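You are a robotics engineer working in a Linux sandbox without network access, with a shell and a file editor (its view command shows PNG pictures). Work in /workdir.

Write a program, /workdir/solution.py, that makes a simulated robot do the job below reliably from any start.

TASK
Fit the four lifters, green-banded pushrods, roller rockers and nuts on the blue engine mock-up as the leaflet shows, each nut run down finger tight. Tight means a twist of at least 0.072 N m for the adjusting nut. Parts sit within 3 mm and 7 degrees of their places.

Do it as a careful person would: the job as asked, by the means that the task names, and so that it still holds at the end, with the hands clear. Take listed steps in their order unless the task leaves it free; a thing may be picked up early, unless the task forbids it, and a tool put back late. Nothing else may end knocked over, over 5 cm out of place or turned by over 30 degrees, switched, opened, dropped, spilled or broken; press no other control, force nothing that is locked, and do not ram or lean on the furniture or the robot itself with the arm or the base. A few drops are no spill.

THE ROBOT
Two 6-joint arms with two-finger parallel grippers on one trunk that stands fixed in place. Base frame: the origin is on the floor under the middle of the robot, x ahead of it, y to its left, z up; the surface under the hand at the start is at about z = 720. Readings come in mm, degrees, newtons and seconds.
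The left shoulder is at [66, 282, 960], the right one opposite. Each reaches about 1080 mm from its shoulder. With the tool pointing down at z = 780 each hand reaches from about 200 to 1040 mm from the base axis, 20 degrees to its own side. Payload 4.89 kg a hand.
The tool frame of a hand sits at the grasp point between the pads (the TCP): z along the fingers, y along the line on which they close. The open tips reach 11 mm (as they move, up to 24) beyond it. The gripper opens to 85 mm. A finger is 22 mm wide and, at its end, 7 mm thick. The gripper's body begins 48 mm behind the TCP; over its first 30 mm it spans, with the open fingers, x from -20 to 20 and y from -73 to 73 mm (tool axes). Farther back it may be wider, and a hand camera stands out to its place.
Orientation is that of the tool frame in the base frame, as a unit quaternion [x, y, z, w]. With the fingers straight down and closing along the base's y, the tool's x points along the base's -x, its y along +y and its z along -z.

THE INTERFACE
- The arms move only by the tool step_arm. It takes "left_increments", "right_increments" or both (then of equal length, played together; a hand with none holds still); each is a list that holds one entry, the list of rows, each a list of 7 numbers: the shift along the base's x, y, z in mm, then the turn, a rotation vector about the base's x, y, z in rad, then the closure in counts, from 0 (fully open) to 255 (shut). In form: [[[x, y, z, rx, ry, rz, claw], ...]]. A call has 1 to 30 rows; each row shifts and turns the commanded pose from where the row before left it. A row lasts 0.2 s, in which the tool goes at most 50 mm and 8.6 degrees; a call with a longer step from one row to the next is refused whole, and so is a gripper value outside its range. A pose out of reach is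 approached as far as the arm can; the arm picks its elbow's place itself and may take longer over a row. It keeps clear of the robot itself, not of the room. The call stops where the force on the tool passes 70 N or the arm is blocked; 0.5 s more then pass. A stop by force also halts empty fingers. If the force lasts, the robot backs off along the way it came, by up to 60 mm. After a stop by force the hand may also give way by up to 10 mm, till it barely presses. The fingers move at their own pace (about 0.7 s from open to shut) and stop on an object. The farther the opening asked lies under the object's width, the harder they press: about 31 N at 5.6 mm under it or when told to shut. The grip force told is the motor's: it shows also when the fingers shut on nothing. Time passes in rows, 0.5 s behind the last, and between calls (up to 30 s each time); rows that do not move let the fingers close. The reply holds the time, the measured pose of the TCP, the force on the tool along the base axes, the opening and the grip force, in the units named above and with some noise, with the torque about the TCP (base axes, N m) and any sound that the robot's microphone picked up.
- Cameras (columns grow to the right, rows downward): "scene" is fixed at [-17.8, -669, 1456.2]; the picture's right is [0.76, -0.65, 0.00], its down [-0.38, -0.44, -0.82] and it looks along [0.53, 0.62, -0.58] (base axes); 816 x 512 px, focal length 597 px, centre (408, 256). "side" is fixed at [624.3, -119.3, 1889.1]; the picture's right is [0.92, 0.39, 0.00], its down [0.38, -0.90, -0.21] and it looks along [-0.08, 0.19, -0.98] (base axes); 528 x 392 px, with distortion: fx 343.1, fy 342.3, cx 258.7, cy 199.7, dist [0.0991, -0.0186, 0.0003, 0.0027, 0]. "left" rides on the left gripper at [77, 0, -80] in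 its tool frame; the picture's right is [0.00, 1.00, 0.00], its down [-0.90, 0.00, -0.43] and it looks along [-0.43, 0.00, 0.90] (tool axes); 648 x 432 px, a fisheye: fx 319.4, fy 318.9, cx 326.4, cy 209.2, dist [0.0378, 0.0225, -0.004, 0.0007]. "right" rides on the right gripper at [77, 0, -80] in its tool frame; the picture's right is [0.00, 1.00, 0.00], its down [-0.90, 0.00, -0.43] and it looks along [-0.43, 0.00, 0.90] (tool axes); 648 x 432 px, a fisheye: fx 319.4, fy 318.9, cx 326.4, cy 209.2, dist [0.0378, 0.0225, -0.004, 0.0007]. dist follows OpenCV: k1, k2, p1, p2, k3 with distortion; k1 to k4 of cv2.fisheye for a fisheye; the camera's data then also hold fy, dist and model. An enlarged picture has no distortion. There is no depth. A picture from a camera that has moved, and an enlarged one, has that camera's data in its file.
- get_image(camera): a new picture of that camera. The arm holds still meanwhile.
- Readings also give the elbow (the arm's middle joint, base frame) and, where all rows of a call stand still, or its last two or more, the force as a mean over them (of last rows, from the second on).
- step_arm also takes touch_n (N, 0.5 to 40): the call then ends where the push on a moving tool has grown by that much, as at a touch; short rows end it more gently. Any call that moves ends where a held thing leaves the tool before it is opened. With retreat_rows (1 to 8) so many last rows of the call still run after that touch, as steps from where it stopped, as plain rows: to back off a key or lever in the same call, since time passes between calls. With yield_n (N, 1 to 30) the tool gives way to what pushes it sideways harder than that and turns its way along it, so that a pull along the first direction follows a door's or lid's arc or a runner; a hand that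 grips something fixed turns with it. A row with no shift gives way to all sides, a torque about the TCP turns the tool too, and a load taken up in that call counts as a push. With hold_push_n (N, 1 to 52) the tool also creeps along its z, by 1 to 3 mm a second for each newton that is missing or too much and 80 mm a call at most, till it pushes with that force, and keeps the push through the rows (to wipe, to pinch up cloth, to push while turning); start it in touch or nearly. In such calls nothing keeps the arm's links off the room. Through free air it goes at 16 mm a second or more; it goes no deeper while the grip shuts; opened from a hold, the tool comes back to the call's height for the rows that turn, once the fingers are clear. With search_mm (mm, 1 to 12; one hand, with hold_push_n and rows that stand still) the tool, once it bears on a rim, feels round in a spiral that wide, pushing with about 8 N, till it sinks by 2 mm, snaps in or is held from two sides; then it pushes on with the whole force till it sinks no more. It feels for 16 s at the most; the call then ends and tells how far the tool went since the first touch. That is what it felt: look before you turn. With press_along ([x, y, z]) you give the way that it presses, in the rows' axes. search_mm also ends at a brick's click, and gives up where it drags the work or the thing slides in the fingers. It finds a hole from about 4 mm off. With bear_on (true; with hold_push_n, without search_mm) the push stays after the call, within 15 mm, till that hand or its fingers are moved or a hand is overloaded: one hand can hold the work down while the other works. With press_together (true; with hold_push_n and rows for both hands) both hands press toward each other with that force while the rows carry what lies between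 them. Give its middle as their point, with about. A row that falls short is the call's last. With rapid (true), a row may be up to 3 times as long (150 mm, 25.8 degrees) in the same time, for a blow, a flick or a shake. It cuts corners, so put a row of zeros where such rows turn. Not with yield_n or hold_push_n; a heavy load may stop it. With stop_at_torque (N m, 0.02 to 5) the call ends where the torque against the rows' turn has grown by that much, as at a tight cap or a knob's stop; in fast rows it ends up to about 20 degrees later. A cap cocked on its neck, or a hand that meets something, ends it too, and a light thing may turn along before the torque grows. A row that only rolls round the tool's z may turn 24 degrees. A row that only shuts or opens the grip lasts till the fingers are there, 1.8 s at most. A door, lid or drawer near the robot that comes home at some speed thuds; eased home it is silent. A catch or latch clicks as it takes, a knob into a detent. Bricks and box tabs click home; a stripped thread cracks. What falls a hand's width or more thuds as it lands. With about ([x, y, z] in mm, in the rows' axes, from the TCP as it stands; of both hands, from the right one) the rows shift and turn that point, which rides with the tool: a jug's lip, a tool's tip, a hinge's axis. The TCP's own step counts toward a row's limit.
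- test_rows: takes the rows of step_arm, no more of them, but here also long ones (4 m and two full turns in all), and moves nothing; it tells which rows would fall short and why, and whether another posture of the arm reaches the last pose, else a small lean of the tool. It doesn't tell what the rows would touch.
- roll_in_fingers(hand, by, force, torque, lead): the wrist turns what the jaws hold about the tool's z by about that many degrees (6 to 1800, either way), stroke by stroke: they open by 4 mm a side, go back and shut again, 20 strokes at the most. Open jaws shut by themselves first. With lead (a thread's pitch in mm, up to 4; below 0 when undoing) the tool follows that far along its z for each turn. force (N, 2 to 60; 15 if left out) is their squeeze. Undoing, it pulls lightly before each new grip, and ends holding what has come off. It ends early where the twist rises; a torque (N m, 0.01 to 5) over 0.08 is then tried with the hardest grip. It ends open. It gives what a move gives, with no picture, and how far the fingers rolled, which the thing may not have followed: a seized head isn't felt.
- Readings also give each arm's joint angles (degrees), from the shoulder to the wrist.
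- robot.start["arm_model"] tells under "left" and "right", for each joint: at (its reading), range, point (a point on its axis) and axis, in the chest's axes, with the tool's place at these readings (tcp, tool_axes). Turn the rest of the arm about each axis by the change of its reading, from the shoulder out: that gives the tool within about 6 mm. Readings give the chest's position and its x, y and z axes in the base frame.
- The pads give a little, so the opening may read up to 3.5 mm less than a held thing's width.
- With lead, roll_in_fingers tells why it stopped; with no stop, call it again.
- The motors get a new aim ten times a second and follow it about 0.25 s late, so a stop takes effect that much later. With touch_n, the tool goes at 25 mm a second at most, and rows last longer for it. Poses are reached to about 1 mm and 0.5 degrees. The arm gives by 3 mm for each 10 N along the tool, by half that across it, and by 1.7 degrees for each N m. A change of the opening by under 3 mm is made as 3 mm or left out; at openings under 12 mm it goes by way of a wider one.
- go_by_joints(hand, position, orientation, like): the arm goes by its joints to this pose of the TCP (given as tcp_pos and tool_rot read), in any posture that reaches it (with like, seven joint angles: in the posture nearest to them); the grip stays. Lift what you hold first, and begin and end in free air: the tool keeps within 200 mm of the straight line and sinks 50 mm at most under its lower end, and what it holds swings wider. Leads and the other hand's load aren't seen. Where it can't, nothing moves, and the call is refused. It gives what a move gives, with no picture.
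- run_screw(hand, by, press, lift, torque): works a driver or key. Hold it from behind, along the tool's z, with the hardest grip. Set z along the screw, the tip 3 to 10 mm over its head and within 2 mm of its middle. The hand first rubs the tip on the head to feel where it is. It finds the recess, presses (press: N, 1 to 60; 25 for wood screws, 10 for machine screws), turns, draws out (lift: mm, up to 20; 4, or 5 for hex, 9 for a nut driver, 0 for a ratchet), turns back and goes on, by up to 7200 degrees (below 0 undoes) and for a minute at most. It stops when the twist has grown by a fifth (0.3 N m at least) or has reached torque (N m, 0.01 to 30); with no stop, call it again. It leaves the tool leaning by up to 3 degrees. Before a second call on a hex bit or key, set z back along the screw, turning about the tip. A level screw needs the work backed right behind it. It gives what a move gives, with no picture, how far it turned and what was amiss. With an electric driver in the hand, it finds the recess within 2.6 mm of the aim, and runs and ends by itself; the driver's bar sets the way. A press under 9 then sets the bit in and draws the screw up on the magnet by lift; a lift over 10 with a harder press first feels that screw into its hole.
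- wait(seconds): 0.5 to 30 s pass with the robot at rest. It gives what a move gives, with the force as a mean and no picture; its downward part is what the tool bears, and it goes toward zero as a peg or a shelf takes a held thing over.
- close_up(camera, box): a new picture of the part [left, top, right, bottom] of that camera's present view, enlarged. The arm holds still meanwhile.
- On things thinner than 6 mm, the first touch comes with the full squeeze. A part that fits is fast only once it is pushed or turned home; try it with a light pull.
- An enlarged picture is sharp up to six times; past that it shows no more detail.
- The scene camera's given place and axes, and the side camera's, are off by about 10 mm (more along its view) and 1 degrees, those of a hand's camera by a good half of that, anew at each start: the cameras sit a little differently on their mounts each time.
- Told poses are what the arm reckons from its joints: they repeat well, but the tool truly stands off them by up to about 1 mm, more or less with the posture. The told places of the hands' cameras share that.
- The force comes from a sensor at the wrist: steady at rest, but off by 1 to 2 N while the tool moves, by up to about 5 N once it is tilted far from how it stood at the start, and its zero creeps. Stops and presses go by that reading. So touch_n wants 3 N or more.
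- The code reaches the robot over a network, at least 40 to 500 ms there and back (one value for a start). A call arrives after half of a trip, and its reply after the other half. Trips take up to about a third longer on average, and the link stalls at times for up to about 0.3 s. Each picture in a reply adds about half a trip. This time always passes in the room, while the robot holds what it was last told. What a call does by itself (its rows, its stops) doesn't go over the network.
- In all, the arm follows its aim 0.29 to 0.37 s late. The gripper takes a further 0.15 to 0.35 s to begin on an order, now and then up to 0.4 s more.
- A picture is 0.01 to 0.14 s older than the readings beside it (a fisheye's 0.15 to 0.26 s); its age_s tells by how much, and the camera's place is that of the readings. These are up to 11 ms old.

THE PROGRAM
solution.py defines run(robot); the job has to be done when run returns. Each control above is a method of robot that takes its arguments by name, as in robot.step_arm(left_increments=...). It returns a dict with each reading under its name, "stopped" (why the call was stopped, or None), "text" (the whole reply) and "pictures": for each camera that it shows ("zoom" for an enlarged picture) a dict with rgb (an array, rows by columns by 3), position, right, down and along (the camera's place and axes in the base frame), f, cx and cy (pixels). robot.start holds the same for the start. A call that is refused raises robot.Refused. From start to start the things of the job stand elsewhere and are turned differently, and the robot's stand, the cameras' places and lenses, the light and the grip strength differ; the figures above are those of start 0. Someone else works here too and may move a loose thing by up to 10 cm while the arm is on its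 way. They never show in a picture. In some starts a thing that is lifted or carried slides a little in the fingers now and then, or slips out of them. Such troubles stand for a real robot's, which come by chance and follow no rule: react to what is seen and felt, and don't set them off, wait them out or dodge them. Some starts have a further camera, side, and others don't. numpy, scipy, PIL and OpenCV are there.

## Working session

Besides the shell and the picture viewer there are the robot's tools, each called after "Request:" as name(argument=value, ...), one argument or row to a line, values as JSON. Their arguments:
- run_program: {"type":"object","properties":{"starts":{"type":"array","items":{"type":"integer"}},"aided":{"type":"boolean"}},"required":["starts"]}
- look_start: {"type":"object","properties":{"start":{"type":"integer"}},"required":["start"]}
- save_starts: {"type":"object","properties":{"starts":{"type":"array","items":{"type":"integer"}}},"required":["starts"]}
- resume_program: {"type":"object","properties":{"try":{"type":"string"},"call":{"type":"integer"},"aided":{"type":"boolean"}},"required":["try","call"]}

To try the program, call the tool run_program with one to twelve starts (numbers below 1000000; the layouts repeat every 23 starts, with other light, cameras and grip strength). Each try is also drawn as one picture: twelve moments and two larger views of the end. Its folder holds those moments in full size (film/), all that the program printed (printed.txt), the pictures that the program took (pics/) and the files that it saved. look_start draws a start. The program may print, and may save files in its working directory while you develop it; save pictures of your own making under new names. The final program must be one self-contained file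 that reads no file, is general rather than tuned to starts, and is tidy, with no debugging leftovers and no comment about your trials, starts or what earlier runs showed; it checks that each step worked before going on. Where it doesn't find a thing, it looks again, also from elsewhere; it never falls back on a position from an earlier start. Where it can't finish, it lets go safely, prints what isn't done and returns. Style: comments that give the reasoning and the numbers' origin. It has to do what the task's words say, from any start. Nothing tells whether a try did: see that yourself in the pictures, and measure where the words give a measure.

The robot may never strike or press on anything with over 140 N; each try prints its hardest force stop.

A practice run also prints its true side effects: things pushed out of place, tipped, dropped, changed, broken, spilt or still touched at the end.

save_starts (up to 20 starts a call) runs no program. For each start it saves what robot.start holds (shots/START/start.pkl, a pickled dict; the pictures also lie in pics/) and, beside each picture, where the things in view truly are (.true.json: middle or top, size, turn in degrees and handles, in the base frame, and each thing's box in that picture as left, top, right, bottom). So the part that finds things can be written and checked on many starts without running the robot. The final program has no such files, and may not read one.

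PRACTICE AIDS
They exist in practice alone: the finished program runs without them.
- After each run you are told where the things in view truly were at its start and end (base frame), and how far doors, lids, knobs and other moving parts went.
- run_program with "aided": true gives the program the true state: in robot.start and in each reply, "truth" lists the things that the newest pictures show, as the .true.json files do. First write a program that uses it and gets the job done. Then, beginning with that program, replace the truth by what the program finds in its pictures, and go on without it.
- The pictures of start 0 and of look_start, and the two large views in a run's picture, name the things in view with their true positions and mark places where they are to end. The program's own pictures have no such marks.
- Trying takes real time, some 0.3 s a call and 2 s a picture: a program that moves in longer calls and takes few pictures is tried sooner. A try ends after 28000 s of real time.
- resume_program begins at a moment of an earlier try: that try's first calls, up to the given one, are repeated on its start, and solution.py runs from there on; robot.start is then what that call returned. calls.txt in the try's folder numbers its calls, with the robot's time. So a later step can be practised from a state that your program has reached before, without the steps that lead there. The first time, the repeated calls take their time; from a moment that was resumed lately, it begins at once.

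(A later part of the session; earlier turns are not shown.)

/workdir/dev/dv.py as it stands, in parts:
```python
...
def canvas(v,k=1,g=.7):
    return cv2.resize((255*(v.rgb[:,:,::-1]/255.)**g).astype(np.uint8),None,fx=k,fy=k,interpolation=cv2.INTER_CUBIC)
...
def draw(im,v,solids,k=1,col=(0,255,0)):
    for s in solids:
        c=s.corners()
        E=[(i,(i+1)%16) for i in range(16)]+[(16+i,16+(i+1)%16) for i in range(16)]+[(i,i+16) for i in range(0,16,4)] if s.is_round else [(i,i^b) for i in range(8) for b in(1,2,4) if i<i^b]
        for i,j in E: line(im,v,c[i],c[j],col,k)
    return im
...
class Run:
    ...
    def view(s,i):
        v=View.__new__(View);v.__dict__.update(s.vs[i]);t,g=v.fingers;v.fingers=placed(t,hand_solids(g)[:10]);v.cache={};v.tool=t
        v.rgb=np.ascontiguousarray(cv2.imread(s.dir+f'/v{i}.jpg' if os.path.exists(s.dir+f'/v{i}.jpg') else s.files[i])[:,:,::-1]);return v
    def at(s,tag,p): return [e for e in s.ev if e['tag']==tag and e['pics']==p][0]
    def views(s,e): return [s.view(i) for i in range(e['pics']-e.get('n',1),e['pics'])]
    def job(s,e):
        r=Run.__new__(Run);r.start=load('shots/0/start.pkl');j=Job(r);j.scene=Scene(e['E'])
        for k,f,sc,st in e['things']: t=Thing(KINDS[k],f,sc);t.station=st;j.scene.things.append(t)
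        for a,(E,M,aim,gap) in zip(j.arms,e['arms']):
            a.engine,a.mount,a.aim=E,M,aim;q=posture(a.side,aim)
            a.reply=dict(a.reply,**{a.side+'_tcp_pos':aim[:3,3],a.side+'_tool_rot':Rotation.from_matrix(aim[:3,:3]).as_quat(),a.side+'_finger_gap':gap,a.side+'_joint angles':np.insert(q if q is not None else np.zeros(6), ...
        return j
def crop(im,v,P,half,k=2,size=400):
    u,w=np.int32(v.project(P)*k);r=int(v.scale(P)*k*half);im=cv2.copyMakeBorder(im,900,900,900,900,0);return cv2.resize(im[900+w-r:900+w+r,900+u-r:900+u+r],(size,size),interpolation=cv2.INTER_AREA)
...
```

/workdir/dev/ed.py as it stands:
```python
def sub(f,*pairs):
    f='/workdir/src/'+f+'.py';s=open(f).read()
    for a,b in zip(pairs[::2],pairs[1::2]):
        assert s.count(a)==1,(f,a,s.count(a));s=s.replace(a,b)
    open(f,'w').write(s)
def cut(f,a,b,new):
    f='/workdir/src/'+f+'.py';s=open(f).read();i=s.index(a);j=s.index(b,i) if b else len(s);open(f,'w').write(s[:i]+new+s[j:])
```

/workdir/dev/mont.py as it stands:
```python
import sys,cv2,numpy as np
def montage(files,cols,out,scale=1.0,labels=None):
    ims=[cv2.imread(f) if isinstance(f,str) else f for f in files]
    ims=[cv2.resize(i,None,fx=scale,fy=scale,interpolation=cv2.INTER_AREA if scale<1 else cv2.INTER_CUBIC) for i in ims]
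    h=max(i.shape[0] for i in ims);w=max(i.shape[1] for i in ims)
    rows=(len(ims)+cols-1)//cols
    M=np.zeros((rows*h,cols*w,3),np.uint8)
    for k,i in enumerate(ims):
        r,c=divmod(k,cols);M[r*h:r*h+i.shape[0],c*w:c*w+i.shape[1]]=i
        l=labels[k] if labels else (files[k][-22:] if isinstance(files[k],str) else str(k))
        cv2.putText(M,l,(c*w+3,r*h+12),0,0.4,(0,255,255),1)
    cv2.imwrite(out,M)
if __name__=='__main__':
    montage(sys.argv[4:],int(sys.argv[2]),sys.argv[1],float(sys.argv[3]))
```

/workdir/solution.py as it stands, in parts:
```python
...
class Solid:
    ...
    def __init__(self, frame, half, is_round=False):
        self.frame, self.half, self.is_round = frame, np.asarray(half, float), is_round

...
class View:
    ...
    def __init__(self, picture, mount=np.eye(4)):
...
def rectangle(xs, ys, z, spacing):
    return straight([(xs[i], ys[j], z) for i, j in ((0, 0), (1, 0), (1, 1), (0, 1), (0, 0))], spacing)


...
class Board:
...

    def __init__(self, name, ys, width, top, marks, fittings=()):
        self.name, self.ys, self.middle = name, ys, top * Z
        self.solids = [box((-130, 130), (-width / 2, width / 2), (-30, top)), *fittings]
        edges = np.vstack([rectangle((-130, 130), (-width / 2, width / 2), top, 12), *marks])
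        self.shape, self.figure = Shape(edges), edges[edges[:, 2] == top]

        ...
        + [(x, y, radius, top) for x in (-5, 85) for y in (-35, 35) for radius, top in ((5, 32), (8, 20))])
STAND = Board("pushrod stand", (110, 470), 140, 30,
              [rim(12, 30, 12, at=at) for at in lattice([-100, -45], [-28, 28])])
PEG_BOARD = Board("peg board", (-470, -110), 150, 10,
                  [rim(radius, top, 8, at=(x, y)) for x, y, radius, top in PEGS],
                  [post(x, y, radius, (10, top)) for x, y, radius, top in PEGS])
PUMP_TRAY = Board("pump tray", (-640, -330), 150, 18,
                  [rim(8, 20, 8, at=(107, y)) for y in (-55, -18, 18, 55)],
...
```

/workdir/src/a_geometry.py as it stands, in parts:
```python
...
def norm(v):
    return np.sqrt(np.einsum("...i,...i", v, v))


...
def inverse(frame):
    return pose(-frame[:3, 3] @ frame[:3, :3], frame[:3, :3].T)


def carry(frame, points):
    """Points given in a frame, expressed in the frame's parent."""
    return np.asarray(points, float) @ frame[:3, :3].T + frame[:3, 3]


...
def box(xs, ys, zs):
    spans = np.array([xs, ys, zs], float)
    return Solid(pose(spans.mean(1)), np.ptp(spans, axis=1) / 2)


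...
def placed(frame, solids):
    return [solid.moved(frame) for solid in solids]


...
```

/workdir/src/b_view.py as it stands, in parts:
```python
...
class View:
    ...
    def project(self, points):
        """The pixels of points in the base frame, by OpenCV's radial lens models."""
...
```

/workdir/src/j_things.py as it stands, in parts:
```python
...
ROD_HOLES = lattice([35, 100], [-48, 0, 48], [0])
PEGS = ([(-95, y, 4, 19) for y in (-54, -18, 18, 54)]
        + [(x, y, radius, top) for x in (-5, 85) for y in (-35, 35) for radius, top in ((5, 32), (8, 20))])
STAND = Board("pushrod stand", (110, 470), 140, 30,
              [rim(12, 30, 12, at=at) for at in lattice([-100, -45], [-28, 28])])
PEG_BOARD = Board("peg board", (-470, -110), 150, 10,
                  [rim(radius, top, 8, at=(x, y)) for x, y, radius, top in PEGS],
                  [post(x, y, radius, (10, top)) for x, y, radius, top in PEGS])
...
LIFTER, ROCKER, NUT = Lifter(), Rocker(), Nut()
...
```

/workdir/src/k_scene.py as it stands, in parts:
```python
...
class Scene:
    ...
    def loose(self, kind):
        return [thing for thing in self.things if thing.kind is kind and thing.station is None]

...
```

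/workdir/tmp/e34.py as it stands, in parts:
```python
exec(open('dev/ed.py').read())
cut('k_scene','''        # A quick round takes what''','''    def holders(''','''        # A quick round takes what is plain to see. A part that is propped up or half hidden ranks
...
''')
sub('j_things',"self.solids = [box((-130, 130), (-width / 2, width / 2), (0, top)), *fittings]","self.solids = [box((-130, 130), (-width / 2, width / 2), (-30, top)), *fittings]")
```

```bash
cd /workdir && cat > tmp/w7.py <<'EOF'
exec(open('dev/dv.py').read())
R=Run('033_start238');e=R.at('measure',78);j=R.job(e);sc=j.scene;V=R.views(e)
t=min(sc.loose(LIFTER),key=lambda t:norm(carry(inverse(sc.engine),t.middle)-(157,227,26)))
S=placed(sc.loose(STAND)[0].frame,[box((-130,130),(-70,70),(0,30))])+t.solids
cv2.imwrite('tmp/w7.png',np.hstack([crop(draw(canvas(v,2),v,S,2),v,t.middle,65,2,400) for v in V]))
EOF
python -W ignore tmp/w7.py
```

```text
(no output)
```

View /workdir/tmp/w7.png

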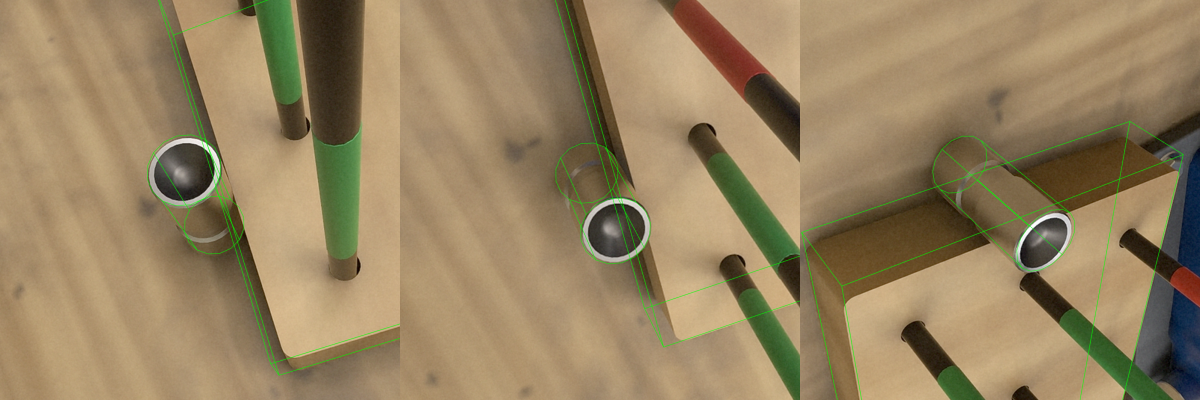

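```bash
cd /workdir && cat > tmp/w9.py <<'EOF'
exec(open('dev/dv.py').read())
rows=[]
for name in ('033_start238','033_start121'):
    R=Run(name);e=[e for e in R.ev if e['tag']=='stock'][0];j=R.job(e);sc=j.scene;V=[R.view(i) for i in range(12,e['pics'])]
    row=[]
    for B,top,w in ((STAND,30,70),(PEG_BOARD,10,75)):
        b=sc.loose(B)[0];res=.45
        a=np.arange(-145,145,res);c=np.arange(-90,90,res);P=np.stack([*np.meshgrid(a,c),np.full((len(c),len(a)),top)],-1);W=carry(b.frame,P)
        ims=[]
        for v in V:
            if np.sign(carry(inverse(sc.engine),v.eye)[1])!=np.sign(carry(inverse(sc.engine),b.middle)[1]): continue
            im=cv2.remap(np.float32(canvas(v,1)),v.project(W).astype(np.float32),None,cv2.INTER_LINEAR,borderValue=(np.nan,)*3);ims.append(im/np.nanmean(im)*120)
        im=np.uint8(np.clip(np.nan_to_num(np.nanmedian(ims,0)),0,255)).copy()
        for p in B.figure[:,:3]: cv2.circle(im,(int((p[0]+145)/res),int((p[1]+90)/res)),1,(0,255,0),-1)
        if B is STAND:
            for p in ROD_HOLES: cv2.circle(im,(int((p[0]+145)/res),int((p[1]+90)/res)),2,(0,0,255),-1)
        else:
            for x,y,r,t in PEGS: cv2.circle(im,(int((x+145)/res),int((y+90)/res)),int(r/res),(0,0,255),1)
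        row.append(im)
    rows.append(np.hstack(row))
cv2.imwrite('tmp/w9.png',np.vstack(rows))
EOF
python -W ignore tmp/w9.py
```

```text
(no output)
```

View /workdir/tmp/w9.png

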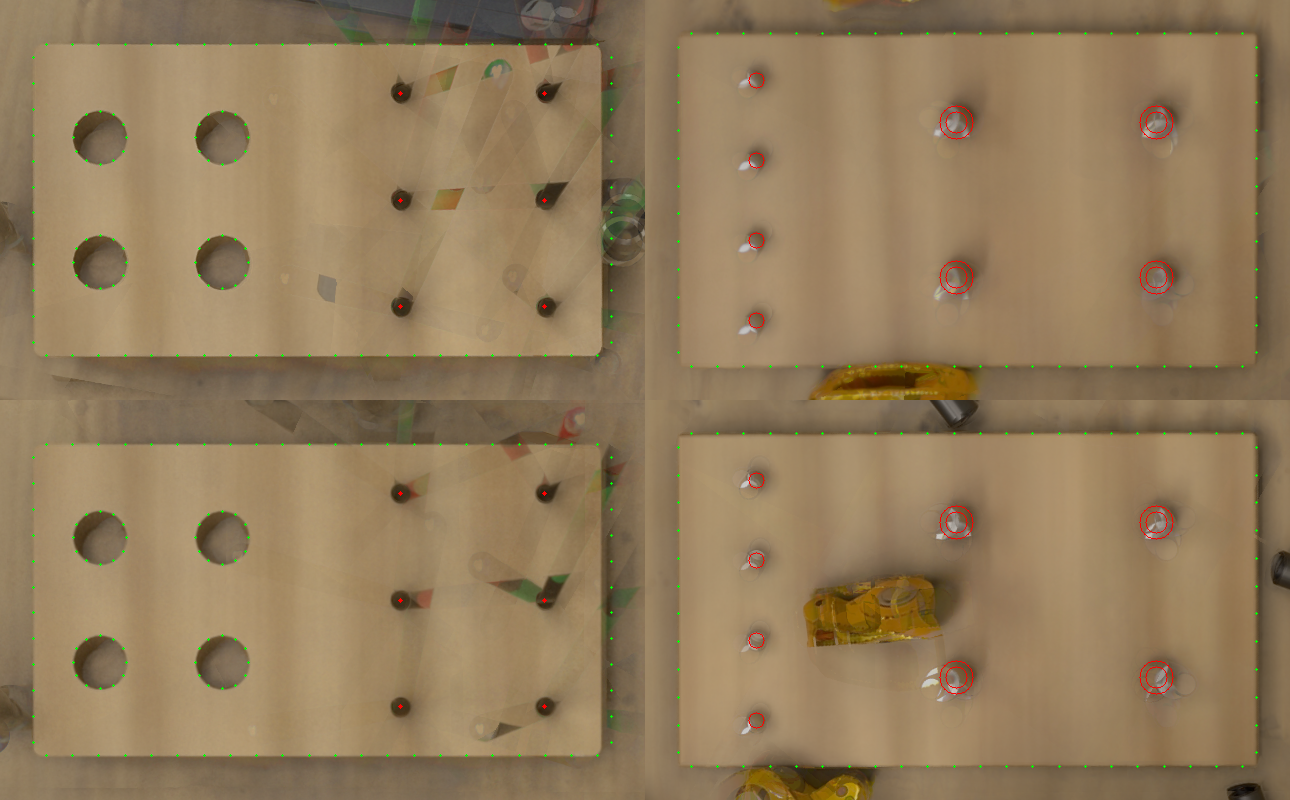

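```bash
cd /workdir && cat > tmp/e1.py <<'EOF'
exec(open('dev/ed.py').read())
sub('j_things','''    def __init__(self, name, ys, width, top, marks, fittings=()):
        self.name, self.ys, self.middle = name, ys, top * Z
        self.solids = [box((-130, 130), (-width / 2, width / 2), (-30, top)), *fittings]
        edges = np.vstack([rectangle((-130, 130), (-width / 2, width / 2), top, 12), *marks])
''','''    def __init__(self, name, ys, ends, width, top, marks, fittings=()):
        self.name, self.ys, self.middle = name, ys, top * Z
        self.solids = [box(ends, (-width / 2, width / 2), (-30, top)), *fittings]
        edges = np.vstack([rectangle(ends, (-width / 2, width / 2), top, 12), *marks])
''','(110, 470), 140, 30,','(110, 470), (-130, 125), 140, 30,','(-470, -110), 150, 10,','(-470, -110), (-130, 130), 150, 10,','(-640, -330), 150, 18,','(-640, -330), (-130, 130), 150, 18,')
EOF
python tmp/e1.py && cat src/*.py > solution.py && cat tmp/two.sh && (OMP_NUM_THREADS=1 nohup python -W ignore tmp/u11.py 0 1 2 3 4 5 6 7 8 9 10 11 > tmp/o1.txt 2>&1 &) ; (OMP_NUM_THREADS=1 nohup python -W ignore tmp/u11.py 12 13 14 15 16 17 18 19 20 21 22 > tmp/o2.txt 2>&1 &) ; cat tmp/c1.py
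```

```text
export OMP_NUM_THREADS=1; s=$1; shift; python -W ignore $s 0 "$@" > tmp/twoa.txt 2>&1 & python -W ignore $s 1 "$@" > tmp/twob.txt 2>&1; wait; cat tmp/twoa.txt tmp/twob.txt | cut -c1-330
__name__='x';exec(open('tmp/u11.py').read())
def carryway(j,m):
    a=m.arm;o=j.other(a);held=inverse(m.grip.tool);load=placed(held,m.thing.kind.solids)
    for arm,T,g in((a,m.take.frames[-1]@m.grip.tool,m.grip.width),(o,o.rest,85)):
        arm.aim=T;arm.reply=dict(arm.reply,**{arm.side+'_finger_gap':g,arm.side+'_joint angles':np.insert(posture(arm.side,T),2,0)})
    p=j.planner(a,load,[m.thing]);goal=m.put.frames[-1]@m.grip.tool;t0=time.time()
    out,back=p.way_out(a.aim) or [a.aim],p.way_out(goal);way=p.route(out[-1],back[-1])
    if not way: return None
    P=out+p.paced(way)+back[::-1]
    return np.array([carry(inverse(j.scene.engine)@T@held,m.thing.kind.middle) for T in P]),len(out),len(back),len(way),time.time()-t0
for n in list(map(int,sys.argv[2:]))[int(sys.argv[1])::2]:
    j=tjob(n);sc=j.scene;o=f'{n}'
    for K in STEPS:
        for t in sorted(sc.loose(K),key=lambda t:carry(inverse(sc.engine),t.middle)[0]):
            m=cheapest(j.grip_planner(a,t).direct(t.frame) for a in j.arms)
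            if m and K is not GREEN_ROD:
                r=carryway(j,m)
                if r is None:o+=f' {K.name[0]}NONE'
                else:
                    Q,a,b,c,dt=r;k=Q[:,0].argmin()
                    if Q[k,0]<-70 and Q[k,0]<Q[0,0]-10 or dt>10:o+=f' {K.name[0]}{Q[0,0]:.0f}>{Q[k,0]:.0f}z{Q[k,2]:.0f}({a},{c},{b})'+f'{dt:.0f}s'*int(dt>10)
                    else:o+=' .'
            t.station=m.station if m else sc.open_stations(K)[0];sc.revise(t,K.run)
    print(o,flush=True)
```

```bash
cd /workdir && for i in $(seq 57); do pgrep -f tmp/u11.py >/dev/null || break; sleep 10; done; cat tmp/o1.txt tmp/o2.txt
```

```text
0 D D D RD | D D D D | D P[-38,-396,19]0.1D P[195,-181,19]0.0D P[188,-75,19]0.1D | D D D RD | 
1 D D D RD | D D D D | D D P[-10,-398,19]0.1D P[187,27,19]0.4D | D D D P[-115,3,8]1.2D | 
12 D D RD P[164,145,25]0.2D | D D D D | D D RRD P[-123,-44,19]0.0D | D RD P[192,-189,8]1.0D P[137,-66,13]0.6D | 
13 D D D --R!D | D D D D | D D D P[63,-163,19]0.0D | D D D RD | 
```

```bash
cd /workdir && pkill -f tmp/u11.py; cat src/*.py > solution.py && rm -rf tmp/src_034 && cp -r src tmp/src_034 && python -c "import ast;ast.parse(open('solution.py').read())" && df -h . | tail -1 && du -sh runs
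```

```text
/dev/vda        252G  8.0G   74G  10% /
6.4G	runs
```

Request:
run_program(
  starts=[470,471,473,474,475,476,478,462],
)

```text
start 470: the program ran to its end; ended at 3855 s after 1240 calls; force stops 0; side effects: none; picture: runs/034_start470/film.png
truly, at the start (base frame, mm): solid lifter middle [581.0, -76.0, 737.0], turned -35.0 degrees; green-banded pushrod middle [612.0, 74.0, 809.0], turned -90.0 degrees; roller rocker middle [757.0, -405.0, 739.0], turned 3.0 degrees; solid lifter middle [720.0, 59.0, 745.0], turned 22.0 degrees; green-banded pushrod middle [612.0, -22.0, 809.0], turned -90.0 degrees; roller rocker middle [633.0, -461.0, 755.0], turned -115.0 degrees; solid lifter middle [463.0, -77.0, 745.0], turned -19.0 degrees; green-banded pushrod middle [677.0, 74.0, 809.0], turned -90.0 degrees; roller rocker middle [737.0, -351.0, 733.0], turned 22.0 degrees; solid lifter middle [742.0, 14.0, 745.0], turned -101.0 degrees; green-banded pushrod middle [677.0, 26.0, 809.0], turned -90.0 degrees; roller rocker middle [451.0, -574.0, 739.0], turned -173.0 degrees; adjusting nut middle [417.0, -234.0, 728.0], turned -110.0 degrees; adjusting nut middle [652.0, -613.0, 728.0], turned 41.0 degrees; adjusting nut middle [759.0, -462.0, 728.0], turned 11.0 degrees; adjusting nut middle [703.0, -590.0, 728.0], turned 9.0 degrees
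truly, at the end (base frame, mm): solid lifter middle [515.0, -306.0, 791.0], turned 97.0 degrees; green-banded pushrod middle [529.0, -264.0, 894.0], turned -106.0 degrees; roller rocker middle [570.0, -264.0, 981.0], turned 180.0 degrees; solid lifter middle [515.0, -264.0, 791.0], turned 27.0 degrees; green-banded pushrod middle [529.0, -196.0, 894.0], turned -105.0 degrees; roller rocker middle [570.0, -196.0, 981.0], turned 180.0 degrees; solid lifter middle [515.0, -154.0, 791.0], turned 85.0 degrees; green-banded pushrod middle [529.0, -154.0, 894.0], turned -105.0 degrees; roller rocker middle [570.0, -306.0, 981.0], turned 180.0 degrees; solid lifter middle [515.0, -196.0, 791.0], turned -26.0 degrees; green-banded pushrod middle [529.0, -306.0, 894.0], turned -105.0 degrees; roller rocker middle [570.0, -154.0, 981.0], turned 179.0 degrees; adjusting nut middle [568.0, -196.0, 999.0], turned 24.0 degrees; adjusting nut middle [568.0, -306.0, 999.0], turned 91.0 degrees; adjusting nut middle [568.0, -154.0, 999.0], turned 19.0 degrees; adjusting nut middle [568.0, -264.0, 999.0], turned 81.0 degrees
Trying again, as the left arm stopped on its way: stopped in row 5 (left hand): the held thing left the tool; the commanded pose is now the measured one.
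Trying again, as the left arm stopped on its way: stopped in row 19 (left hand): the held thing left the tool; the commanded pose is now the measured one.
Trying again, as the right hand stopped in a narrow place: stopped in row 11 (right hand): the held thing left the tool; the commanded pose is now the measured one.
All sixteen parts are fitted, and the nuts are tight.

start 471: the program ran to its end; ended at 3198 s after 953 calls; force stops 0; side effects: none; picture: runs/034_start471/film.png
truly, at the start (base frame, mm): solid lifter middle [670.0, 397.0, 745.0], turned 129.0 degrees; green-banded pushrod middle [546.0, 439.0, 809.0], turned -89.0 degrees; roller rocker middle [423.0, -264.0, 739.0], turned 97.0 degrees; solid lifter middle [458.0, 281.0, 745.0], turned 51.0 degrees; green-banded pushrod middle [547.0, 343.0, 809.0], turned -89.0 degrees; roller rocker middle [634.0, -254.0, 739.0], turned 120.0 degrees; solid lifter middle [376.0, 181.0, 745.0], turned 178.0 degrees; green-banded pushrod middle [611.0, 440.0, 809.0], turned -89.0 degrees; roller rocker middle [732.0, 87.0, 739.0], turned -150.0 degrees; solid lifter middle [715.0, 201.0, 745.0], turned 76.0 degrees; green-banded pushrod middle [611.0, 392.0, 809.0], turned -89.0 degrees; roller rocker middle [709.0, -88.0, 739.0], turned 99.0 degrees; adjusting nut middle [379.0, 118.0, 728.0], turned 64.0 degrees; adjusting nut middle [425.0, -33.0, 728.0], turned -91.0 degrees; adjusting nut middle [464.0, -36.0, 738.0], turned -153.0 degrees; adjusting nut middle [396.0, -114.0, 737.0], turned -117.0 degrees
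truly, at the end (base frame, mm): solid lifter middle [465.0, 154.0, 791.0], turned -68.0 degrees; green-banded pushrod middle [479.0, 154.0, 894.0], turned -105.0 degrees; roller rocker middle [520.0, 44.0, 981.0], turned 180.0 degrees; solid lifter middle [465.0, 86.0, 791.0], turned 172.0 degrees; green-banded pushrod middle [479.0, 86.0, 894.0], turned -115.0 degrees; roller rocker middle [520.0, 196.0, 981.0], turned -177.0 degrees; solid lifter middle [465.0, 196.0, 791.0], turned 87.0 degrees; green-banded pushrod middle [480.0, 196.0, 894.0], turned -105.0 degrees; roller rocker middle [520.0, 86.0, 981.0], turned 180.0 degrees; solid lifter middle [465.0, 44.0, 791.0], turned 15.0 degrees; green-banded pushrod middle [479.0, 44.0, 894.0], turned -107.0 degrees; roller rocker middle [520.0, 154.0, 981.0], turned 179.0 degrees; adjusting nut middle [518.0, 196.0, 999.0], turned 91.0 degrees; adjusting nut middle [518.0, 44.0, 999.0], turned 114.0 degrees; adjusting nut middle [518.0, 86.0, 999.0], turned 49.0 degrees; adjusting nut middle [518.0, 154.0, 999.0], turned 69.0 degrees
All sixteen parts are fitted, and the nuts are tight.

start 473: the program ran to its end; ended at 3325 s after 948 calls; force stops 0; side effects: none; picture: runs/034_start473/film.png
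truly, at the start (base frame, mm): solid lifter middle [537.0, -317.0, 731.0], turned 90.0 degrees; green-banded pushrod middle [711.0, -124.0, 809.0], turned -90.0 degrees; roller rocker middle [645.0, -589.0, 741.0], turned -100.0 degrees; solid lifter middle [528.0, -111.0, 745.0], turned -149.0 degrees; green-banded pushrod middle [712.0, -220.0, 809.0], turned -89.0 degrees; roller rocker middle [731.0, -593.0, 739.0], turned 9.0 degrees; solid lifter middle [683.0, -286.0, 753.0], turned 102.0 degrees; green-banded pushrod middle [776.0, -123.0, 809.0], turned -89.0 degrees; roller rocker middle [558.0, -798.0, 739.0], turned -90.0 degrees; solid lifter middle [753.0, -272.0, 745.0], turned 117.0 degrees; green-banded pushrod middle [776.0, -171.0, 809.0], turned -90.0 degrees; roller rocker middle [824.0, -557.0, 739.0], turned 100.0 degrees; adjusting nut middle [524.0, -675.0, 728.0], turned 41.0 degrees; adjusting nut middle [694.0, -702.0, 740.0], turned 120.0 degrees; adjusting nut middle [627.0, -784.0, 728.0], turned -78.0 degrees; adjusting nut middle [606.0, -703.0, 740.0], turned 163.0 degrees
truly, at the end (base frame, mm): solid lifter middle [615.0, -464.0, 791.0], turned -155.0 degrees; green-banded pushrod middle [629.0, -396.0, 894.0], turned -91.0 degrees; roller rocker middle [670.0, -396.0, 981.0], turned -179.0 degrees; solid lifter middle [615.0, -354.0, 791.0], turned -179.0 degrees; green-banded pushrod middle [630.0, -505.0, 894.0], turned 90.0 degrees; roller rocker middle [670.0, -506.0, 981.0], turned 180.0 degrees; solid lifter middle [615.0, -396.0, 791.0], turned 175.0 degrees; green-banded pushrod middle [629.0, -354.0, 894.0], turned -105.0 degrees; roller rocker middle [670.0, -354.0, 981.0], turned 180.0 degrees; solid lifter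 middle [615.0, -506.0, 791.0], turned 176.0 degrees; green-banded pushrod middle [629.0, -464.0, 894.0], turned -92.0 degrees; roller rocker middle [670.0, -464.0, 981.0], turned 179.0 degrees; adjusting nut middle [668.0, -506.0, 999.0], turned 119.0 degrees; adjusting nut middle [668.0, -354.0, 999.0], turned 67.0 degrees; adjusting nut middle [668.0, -396.0, 999.0], turned 38.0 degrees; adjusting nut middle [668.0, -464.0, 999.0], turned 46.0 degrees
All sixteen parts are fitted, and the nuts are tight.

start 474: the program ran to its end; ended at 3151 s after 954 calls; force stops 0; side effects: none; picture: runs/034_start474/film.png
truly, at the start (base frame, mm): solid lifter middle [468.0, 237.0, 745.0], turned -152.0 degrees; green-banded pushrod middle [612.0, 374.0, 809.0], turned -90.0 degrees; roller rocker middle [725.0, -275.0, 739.0], turned -129.0 degrees; solid lifter middle [444.0, 122.0, 745.0], turned -55.0 degrees; green-banded pushrod middle [612.0, 278.0, 809.0], turned -90.0 degrees; roller rocker middle [755.0, -106.0, 739.0], turned -103.0 degrees; solid lifter middle [547.0, 417.0, 745.0], turned 27.0 degrees; green-banded pushrod middle [677.0, 374.0, 809.0], turned -90.0 degrees; roller rocker middle [490.0, -297.0, 739.0], turned 73.0 degrees; solid lifter middle [534.0, 238.0, 745.0], turned -143.0 degrees; green-banded pushrod middle [677.0, 326.0, 809.0], turned -90.0 degrees; roller rocker middle [717.0, -222.0, 741.0], turned -2.0 degrees; adjusting nut middle [673.0, -87.0, 728.0], turned 95.0 degrees; adjusting nut middle [428.0, -172.0, 728.0], turned 176.0 degrees; adjusting nut middle [449.0, -17.0, 728.0], turned -76.0 degrees; adjusting nut middle [412.0, -290.0, 728.0], turned 175.0 degrees
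truly, at the end (base frame, mm): solid lifter middle [515.0, 36.0, 791.0], turned -58.0 degrees; green-banded pushrod middle [529.0, 36.0, 894.0], turned -106.0 degrees; roller rocker middle [570.0, 36.0, 981.0], turned 179.0 degrees; solid lifter middle [515.0, 146.0, 791.0], turned -97.0 degrees; green-banded pushrod middle [529.0, -6.0, 894.0], turned -105.0 degrees; roller rocker middle [570.0, -6.0, 981.0], turned 179.0 degrees; solid lifter middle [515.0, 104.0, 791.0], turned 119.0 degrees; green-banded pushrod middle [529.0, 146.0, 894.0], turned -104.0 degrees; roller rocker middle [570.0, 146.0, 981.0], turned 179.0 degrees; solid lifter middle [515.0, -6.0, 791.0], turned -54.0 degrees; green-banded pushrod middle [529.0, 104.0, 894.0], turned -103.0 degrees; roller rocker middle [570.0, 104.0, 981.0], turned 179.0 degrees; adjusting nut middle [568.0, -6.0, 999.0], turned 156.0 degrees; adjusting nut middle [568.0, 36.0, 999.0], turned 160.0 degrees; adjusting nut middle [568.0, 104.0, 999.0], turned 51.0 degrees; adjusting nut middle [568.0, 146.0, 999.0], turned 48.0 degrees
Trying again, as the right arm stopped on its way: stopped in row 25 (right hand): the held thing left the tool; the commanded pose is now the measured one.
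All sixteen parts are fitted, and the nuts are tight.

start 475: the program ran to its end; ended at 2994 s after 938 calls; force stops 0; side effects: none; picture: runs/034_start475/film.png
truly, at the start (base frame, mm): solid lifter middle [681.0, 160.0, 745.0], turned -67.0 degrees; green-banded pushrod middle [662.0, 124.0, 809.0], turned -90.0 degrees; roller rocker middle [461.0, -460.0, 733.0], turned 23.0 degrees; solid lifter middle [640.0, 168.0, 745.0], turned -4.0 degrees; green-banded pushrod middle [662.0, 28.0, 809.0], turned -90.0 degrees; roller rocker middle [758.0, -396.0, 755.0], turned 14.0 degrees; solid lifter middle [543.0, 164.0, 745.0], turned 44.0 degrees; green-banded pushrod middle [727.0, 124.0, 809.0], turned -90.0 degrees; roller rocker middle [582.0, -557.0, 733.0], turned -2.0 degrees; solid lifter middle [778.0, 25.0, 745.0], turned 30.0 degrees; green-banded pushrod middle [727.0, 77.0, 809.0], turned -90.0 degrees; roller rocker middle [823.0, -521.0, 733.0], turned -86.0 degrees; adjusting nut middle [483.0, -410.0, 728.0], turned -148.0 degrees; adjusting nut middle [465.0, -149.0, 728.0], turned 58.0 degrees; adjusting nut middle [689.0, -332.0, 733.0], turned 51.0 degrees; adjusting nut middle [625.0, -358.0, 734.0], turned 121.0 degrees
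truly, at the end (base frame, mm): solid lifter middle [565.0, -214.0, 791.0], turned 54.0 degrees; green-banded pushrod middle [579.0, -213.0, 894.0], turned -91.0 degrees; roller rocker middle [620.0, -214.0, 981.0], turned 180.0 degrees; solid lifter middle [565.0, -146.0, 791.0], turned 43.0 degrees; green-banded pushrod middle [579.0, -146.0, 894.0], turned -118.0 degrees; roller rocker middle [620.0, -104.0, 981.0], turned 179.0 degrees; solid lifter middle [565.0, -104.0, 791.0], turned 119.0 degrees; green-banded pushrod middle [579.0, -104.0, 894.0], turned -119.0 degrees; roller rocker middle [620.0, -146.0, 981.0], turned 180.0 degrees; solid lifter middle [565.0, -256.0, 791.0], turned 134.0 degrees; green-banded pushrod middle [579.0, -256.0, 894.0], turned -167.0 degrees; roller rocker middle [620.0, -256.0, 981.0], turned 179.0 degrees; adjusting nut middle [618.0, -104.0, 999.0], turned -154.0 degrees; adjusting nut middle [618.0, -256.0, 999.0], turned 174.0 degrees; adjusting nut middle [618.0, -146.0, 999.0], turned 9.0 degrees; adjusting nut middle [618.0, -214.0, 999.0], turned 33.0 degrees
All sixteen parts are fitted, and the nuts are tight.

start 476: the program ran to its end; ended at 3163 s after 1039 calls; force stops 0; side effects: none; picture: runs/034_start476/film.png
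truly, at the start (base frame, mm): solid lifter middle [761.0, 223.0, 745.0], turned 107.0 degrees; green-banded pushrod middle [612.0, 274.0, 809.0], turned -90.0 degrees; roller rocker middle [764.0, -289.0, 733.0], turned 100.0 degrees; solid lifter middle [425.0, 101.0, 745.0], turned 72.0 degrees; green-banded pushrod middle [612.0, 178.0, 809.0], turned -90.0 degrees; roller rocker middle [658.0, -406.0, 739.0], turned 53.0 degrees; solid lifter middle [473.0, 130.0, 745.0], turned 135.0 degrees; green-banded pushrod middle [677.0, 274.0, 809.0], turned -90.0 degrees; roller rocker middle [443.0, -414.0, 739.0], turned 38.0 degrees; solid lifter middle [457.0, 0.0, 745.0], turned 159.0 degrees; green-banded pushrod middle [677.0, 226.0, 809.0], turned -90.0 degrees; roller rocker middle [727.0, -90.0, 739.0], turned -48.0 degrees; adjusting nut middle [411.0, -234.0, 728.0], turned -107.0 degrees; adjusting nut middle [557.0, -415.0, 728.0], turned 89.0 degrees; adjusting nut middle [657.0, -295.0, 740.0], turned -117.0 degrees; adjusting nut middle [780.0, -248.0, 728.0], turned -98.0 degrees
truly, at the end (base frame, mm): solid lifter middle [515.0, -106.0, 791.0], turned -100.0 degrees; green-banded pushrod middle [529.0, 4.0, 894.0], turned -166.0 degrees; roller rocker middle [570.0, -106.0, 981.0], turned -180.0 degrees; solid lifter middle [515.0, 4.0, 791.0], turned 177.0 degrees; green-banded pushrod middle [529.0, 46.0, 894.0], turned -103.0 degrees; roller rocker middle [570.0, 46.0, 981.0], turned 179.0 degrees; solid lifter middle [515.0, -64.0, 791.0], turned -150.0 degrees; green-banded pushrod middle [529.0, -64.0, 894.0], turned -119.0 degrees; roller rocker middle [570.0, -64.0, 981.0], turned 180.0 degrees; solid lifter middle [515.0, 46.0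, 791.0], turned 173.0 degrees; green-banded pushrod middle [529.0, -106.0, 894.0], turned -85.0 degrees; roller rocker middle [570.0, 4.0, 981.0], turned 179.0 degrees; adjusting nut middle [568.0, -64.0, 999.0], turned 28.0 degrees; adjusting nut middle [568.0, -106.0, 999.0], turned 49.0 degrees; adjusting nut middle [568.0, 46.0, 999.0], turned 93.0 degrees; adjusting nut middle [568.0, 4.0, 999.0], turned 39.0 degrees
Trying again, as a rocker is no longer where it was seen.
Trying again, as a nut is no longer where it was seen.
All sixteen parts are fitted, and the nuts are tight.

start 478: the program ran to its end; ended at 3013 s after 951 calls; force stops 0; side effects: none; picture: runs/034_start478/film.png
truly, at the start (base frame, mm): solid lifter middle [427.0, 261.0, 745.0], turned -40.0 degrees; green-banded pushrod middle [608.0, 450.0, 809.0], turned -92.0 degrees; roller rocker middle [737.0, -60.0, 739.0], turned -52.0 degrees; solid lifter middle [729.0, 414.0, 745.0], turned 4.0 degrees; green-banded pushrod middle [604.0, 354.0, 809.0], turned -92.0 degrees; roller rocker middle [532.0, 11.0, 738.0], turned -165.0 degrees; solid lifter middle [745.0, 369.0, 745.0], turned -47.0 degrees; green-banded pushrod middle [673.0, 447.0, 809.0], turned -92.0 degrees; roller rocker middle [767.0, 6.0, 739.0], turned 76.0 degrees; solid lifter middle [444.0, 167.0, 731.0], turned 91.0 degrees; green-banded pushrod middle [671.0, 400.0, 809.0], turned -92.0 degrees; roller rocker middle [571.0, -199.0, 739.0], turned -67.0 degrees; adjusting nut middle [692.0, -102.0, 740.0], turned -78.0 degrees; adjusting nut middle [422.0, -77.0, 728.0], turned -57.0 degrees; adjusting nut middle [538.0, -79.0, 740.0], turned 98.0 degrees; adjusting nut middle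 [634.0, -163.0, 740.0], turned -146.0 degrees
truly, at the end (base frame, mm): solid lifter middle [515.0, 246.0, 791.0], turned -70.0 degrees; green-banded pushrod middle [529.0, 136.0, 894.0], turned -105.0 degrees; roller rocker middle [570.0, 204.0, 981.0], turned 179.0 degrees; solid lifter middle [515.0, 204.0, 791.0], turned 154.0 degrees; green-banded pushrod middle [529.0, 94.0, 894.0], turned -15.0 degrees; roller rocker middle [570.0, 136.0, 981.0], turned 179.0 degrees; solid lifter middle [515.0, 136.0, 791.0], turned 56.0 degrees; green-banded pushrod middle [529.0, 246.0, 894.0], turned -105.0 degrees; roller rocker middle [570.0, 94.0, 981.0], turned 179.0 degrees; solid lifter middle [515.0, 94.0, 791.0], turned -3.0 degrees; green-banded pushrod middle [530.0, 204.0, 894.0], turned -106.0 degrees; roller rocker middle [570.0, 246.0, 981.0], turned 179.0 degrees; adjusting nut middle [568.0, 204.0, 999.0], turned 96.0 degrees; adjusting nut middle [568.0, 94.0, 999.0], turned 46.0 degrees; adjusting nut middle [568.0, 136.0, 999.0], turned 80.0 degrees; adjusting nut middle [568.0, 246.0, 999.0], turned 48.0 degrees
All sixteen parts are fitted, and the nuts are tight.

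start 462: the program ran to its end; ended at 3497 s after 1104 calls; force stops 0; side effects: none; picture: runs/034_start462/film.png
truly, at the start (base frame, mm): solid lifter middle [379.0, 148.0, 731.0], turned -94.0 degrees; green-banded pushrod middle [562.0, 324.0, 809.0], turned -90.0 degrees; roller rocker middle [416.0, -145.0, 741.0], turned 76.0 degrees; solid lifter middle [672.0, 214.0, 745.0], turned -145.0 degrees; green-banded pushrod middle [562.0, 228.0, 809.0], turned -90.0 degrees; roller rocker middle [597.0, -297.0, 751.0], turned 175.0 degrees; solid lifter middle [663.0, 272.0, 745.0], turned -156.0 degrees; green-banded pushrod middle [627.0, 324.0, 809.0], turned -90.0 degrees; roller rocker middle [701.0, 22.0, 739.0], turned 133.0 degrees; solid lifter middle [362.0, 312.0, 745.0], turned 13.0 degrees; green-banded pushrod middle [627.0, 277.0, 809.0], turned -90.0 degrees; roller rocker middle [369.0, -78.0, 739.0], turned 28.0 degrees; adjusting nut middle [703.0, -249.0, 728.0], turned -110.0 degrees; adjusting nut middle [609.0, -120.0, 736.0], turned -112.0 degrees; adjusting nut middle [618.0, -343.0, 728.0], turned -54.0 degrees; adjusting nut middle [632.0, -146.0, 728.0], turned -105.0 degrees
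truly, at the end (base frame, mm): solid lifter middle [465.0, -14.0, 791.0], turned 80.0 degrees; green-banded pushrod middle [479.0, -14.0, 894.0], turned -105.0 degrees; roller rocker middle [520.0, -14.0, 981.0], turned -180.0 degrees; solid lifter middle [465.0, -56.0, 791.0], turned -70.0 degrees; green-banded pushrod middle [479.0, 54.0, 894.0], turned -103.0 degrees; roller rocker middle [520.0, 54.0, 981.0], turned 179.0 degrees; solid lifter middle [465.0, 54.0, 791.0], turned 22.0 degrees; green-banded pushrod middle [479.0, 96.0, 894.0], turned -101.0 degrees; roller rocker middle [520.0, -56.0, 981.0], turned -180.0 degrees; solid lifter middle [465.0, 96.0, 791.0], turned 149.0 degrees; green-banded pushrod middle [479.0, -56.0, 894.0], turned -105.0 degrees; roller rocker middle [520.0, 96.0, 981.0], turned 180.0 degrees; adjusting nut middle [518.0, 96.0, 999.0], turned 51.0 degrees; adjusting nut middle [518.0, -56.0, 999.0], turned 36.0 degrees; adjusting nut middle [518.0, 54.0, 999.0], turned 48.0 degrees; adjusting nut middle [518.0, -14.0, 999.0], turned 37.0 degrees
Trying again, as a peg board is no longer where it was seen.
All sixteen parts are fitted, and the nuts are tight.
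```

```bash
cd /workdir && cat src/*.py | cmp - solution.py && cmp solution.py runs/034_start470/solution.py && echo same && ls -d runs/03[4-9]* && tail -3 runs/034_start470/calls.txt | cut -c1-200 && grep roll_in runs/034_start470/calls.txt | cut -c1-330
```

```text
same
runs/034_start462
runs/034_start470
runs/034_start471
runs/034_start473
runs/034_start474
runs/034_start475
runs/034_start476
runs/034_start478
1238 3848.0 s step_arm
1239 3848.2 s close_up
1240 3854.8 s step_arm
1049 2773.1 s roll_in_fingers
1050 2835.9 s roll_in_fingers
1051 2871.6 s roll_in_fingers
1052 2885.1 s roll_in_fingers
1112 3123.4 s roll_in_fingers
1113 3185.7 s roll_in_fingers
1114 3212.8 s roll_in_fingers
1115 3235.2 s roll_in_fingers
1172 3439.7 s roll_in_fingers
1173 3503.4 s roll_in_fingers
1174 3538.7 s roll_in_fingers
1175 3551.6 s roll_in_fingers
1228 3730.4 s roll_in_fingers
1229 3793.0 s roll_in_fingers
1230 3819.3 s roll_in_fingers
1231 3834.2 s roll_in_fingers
```

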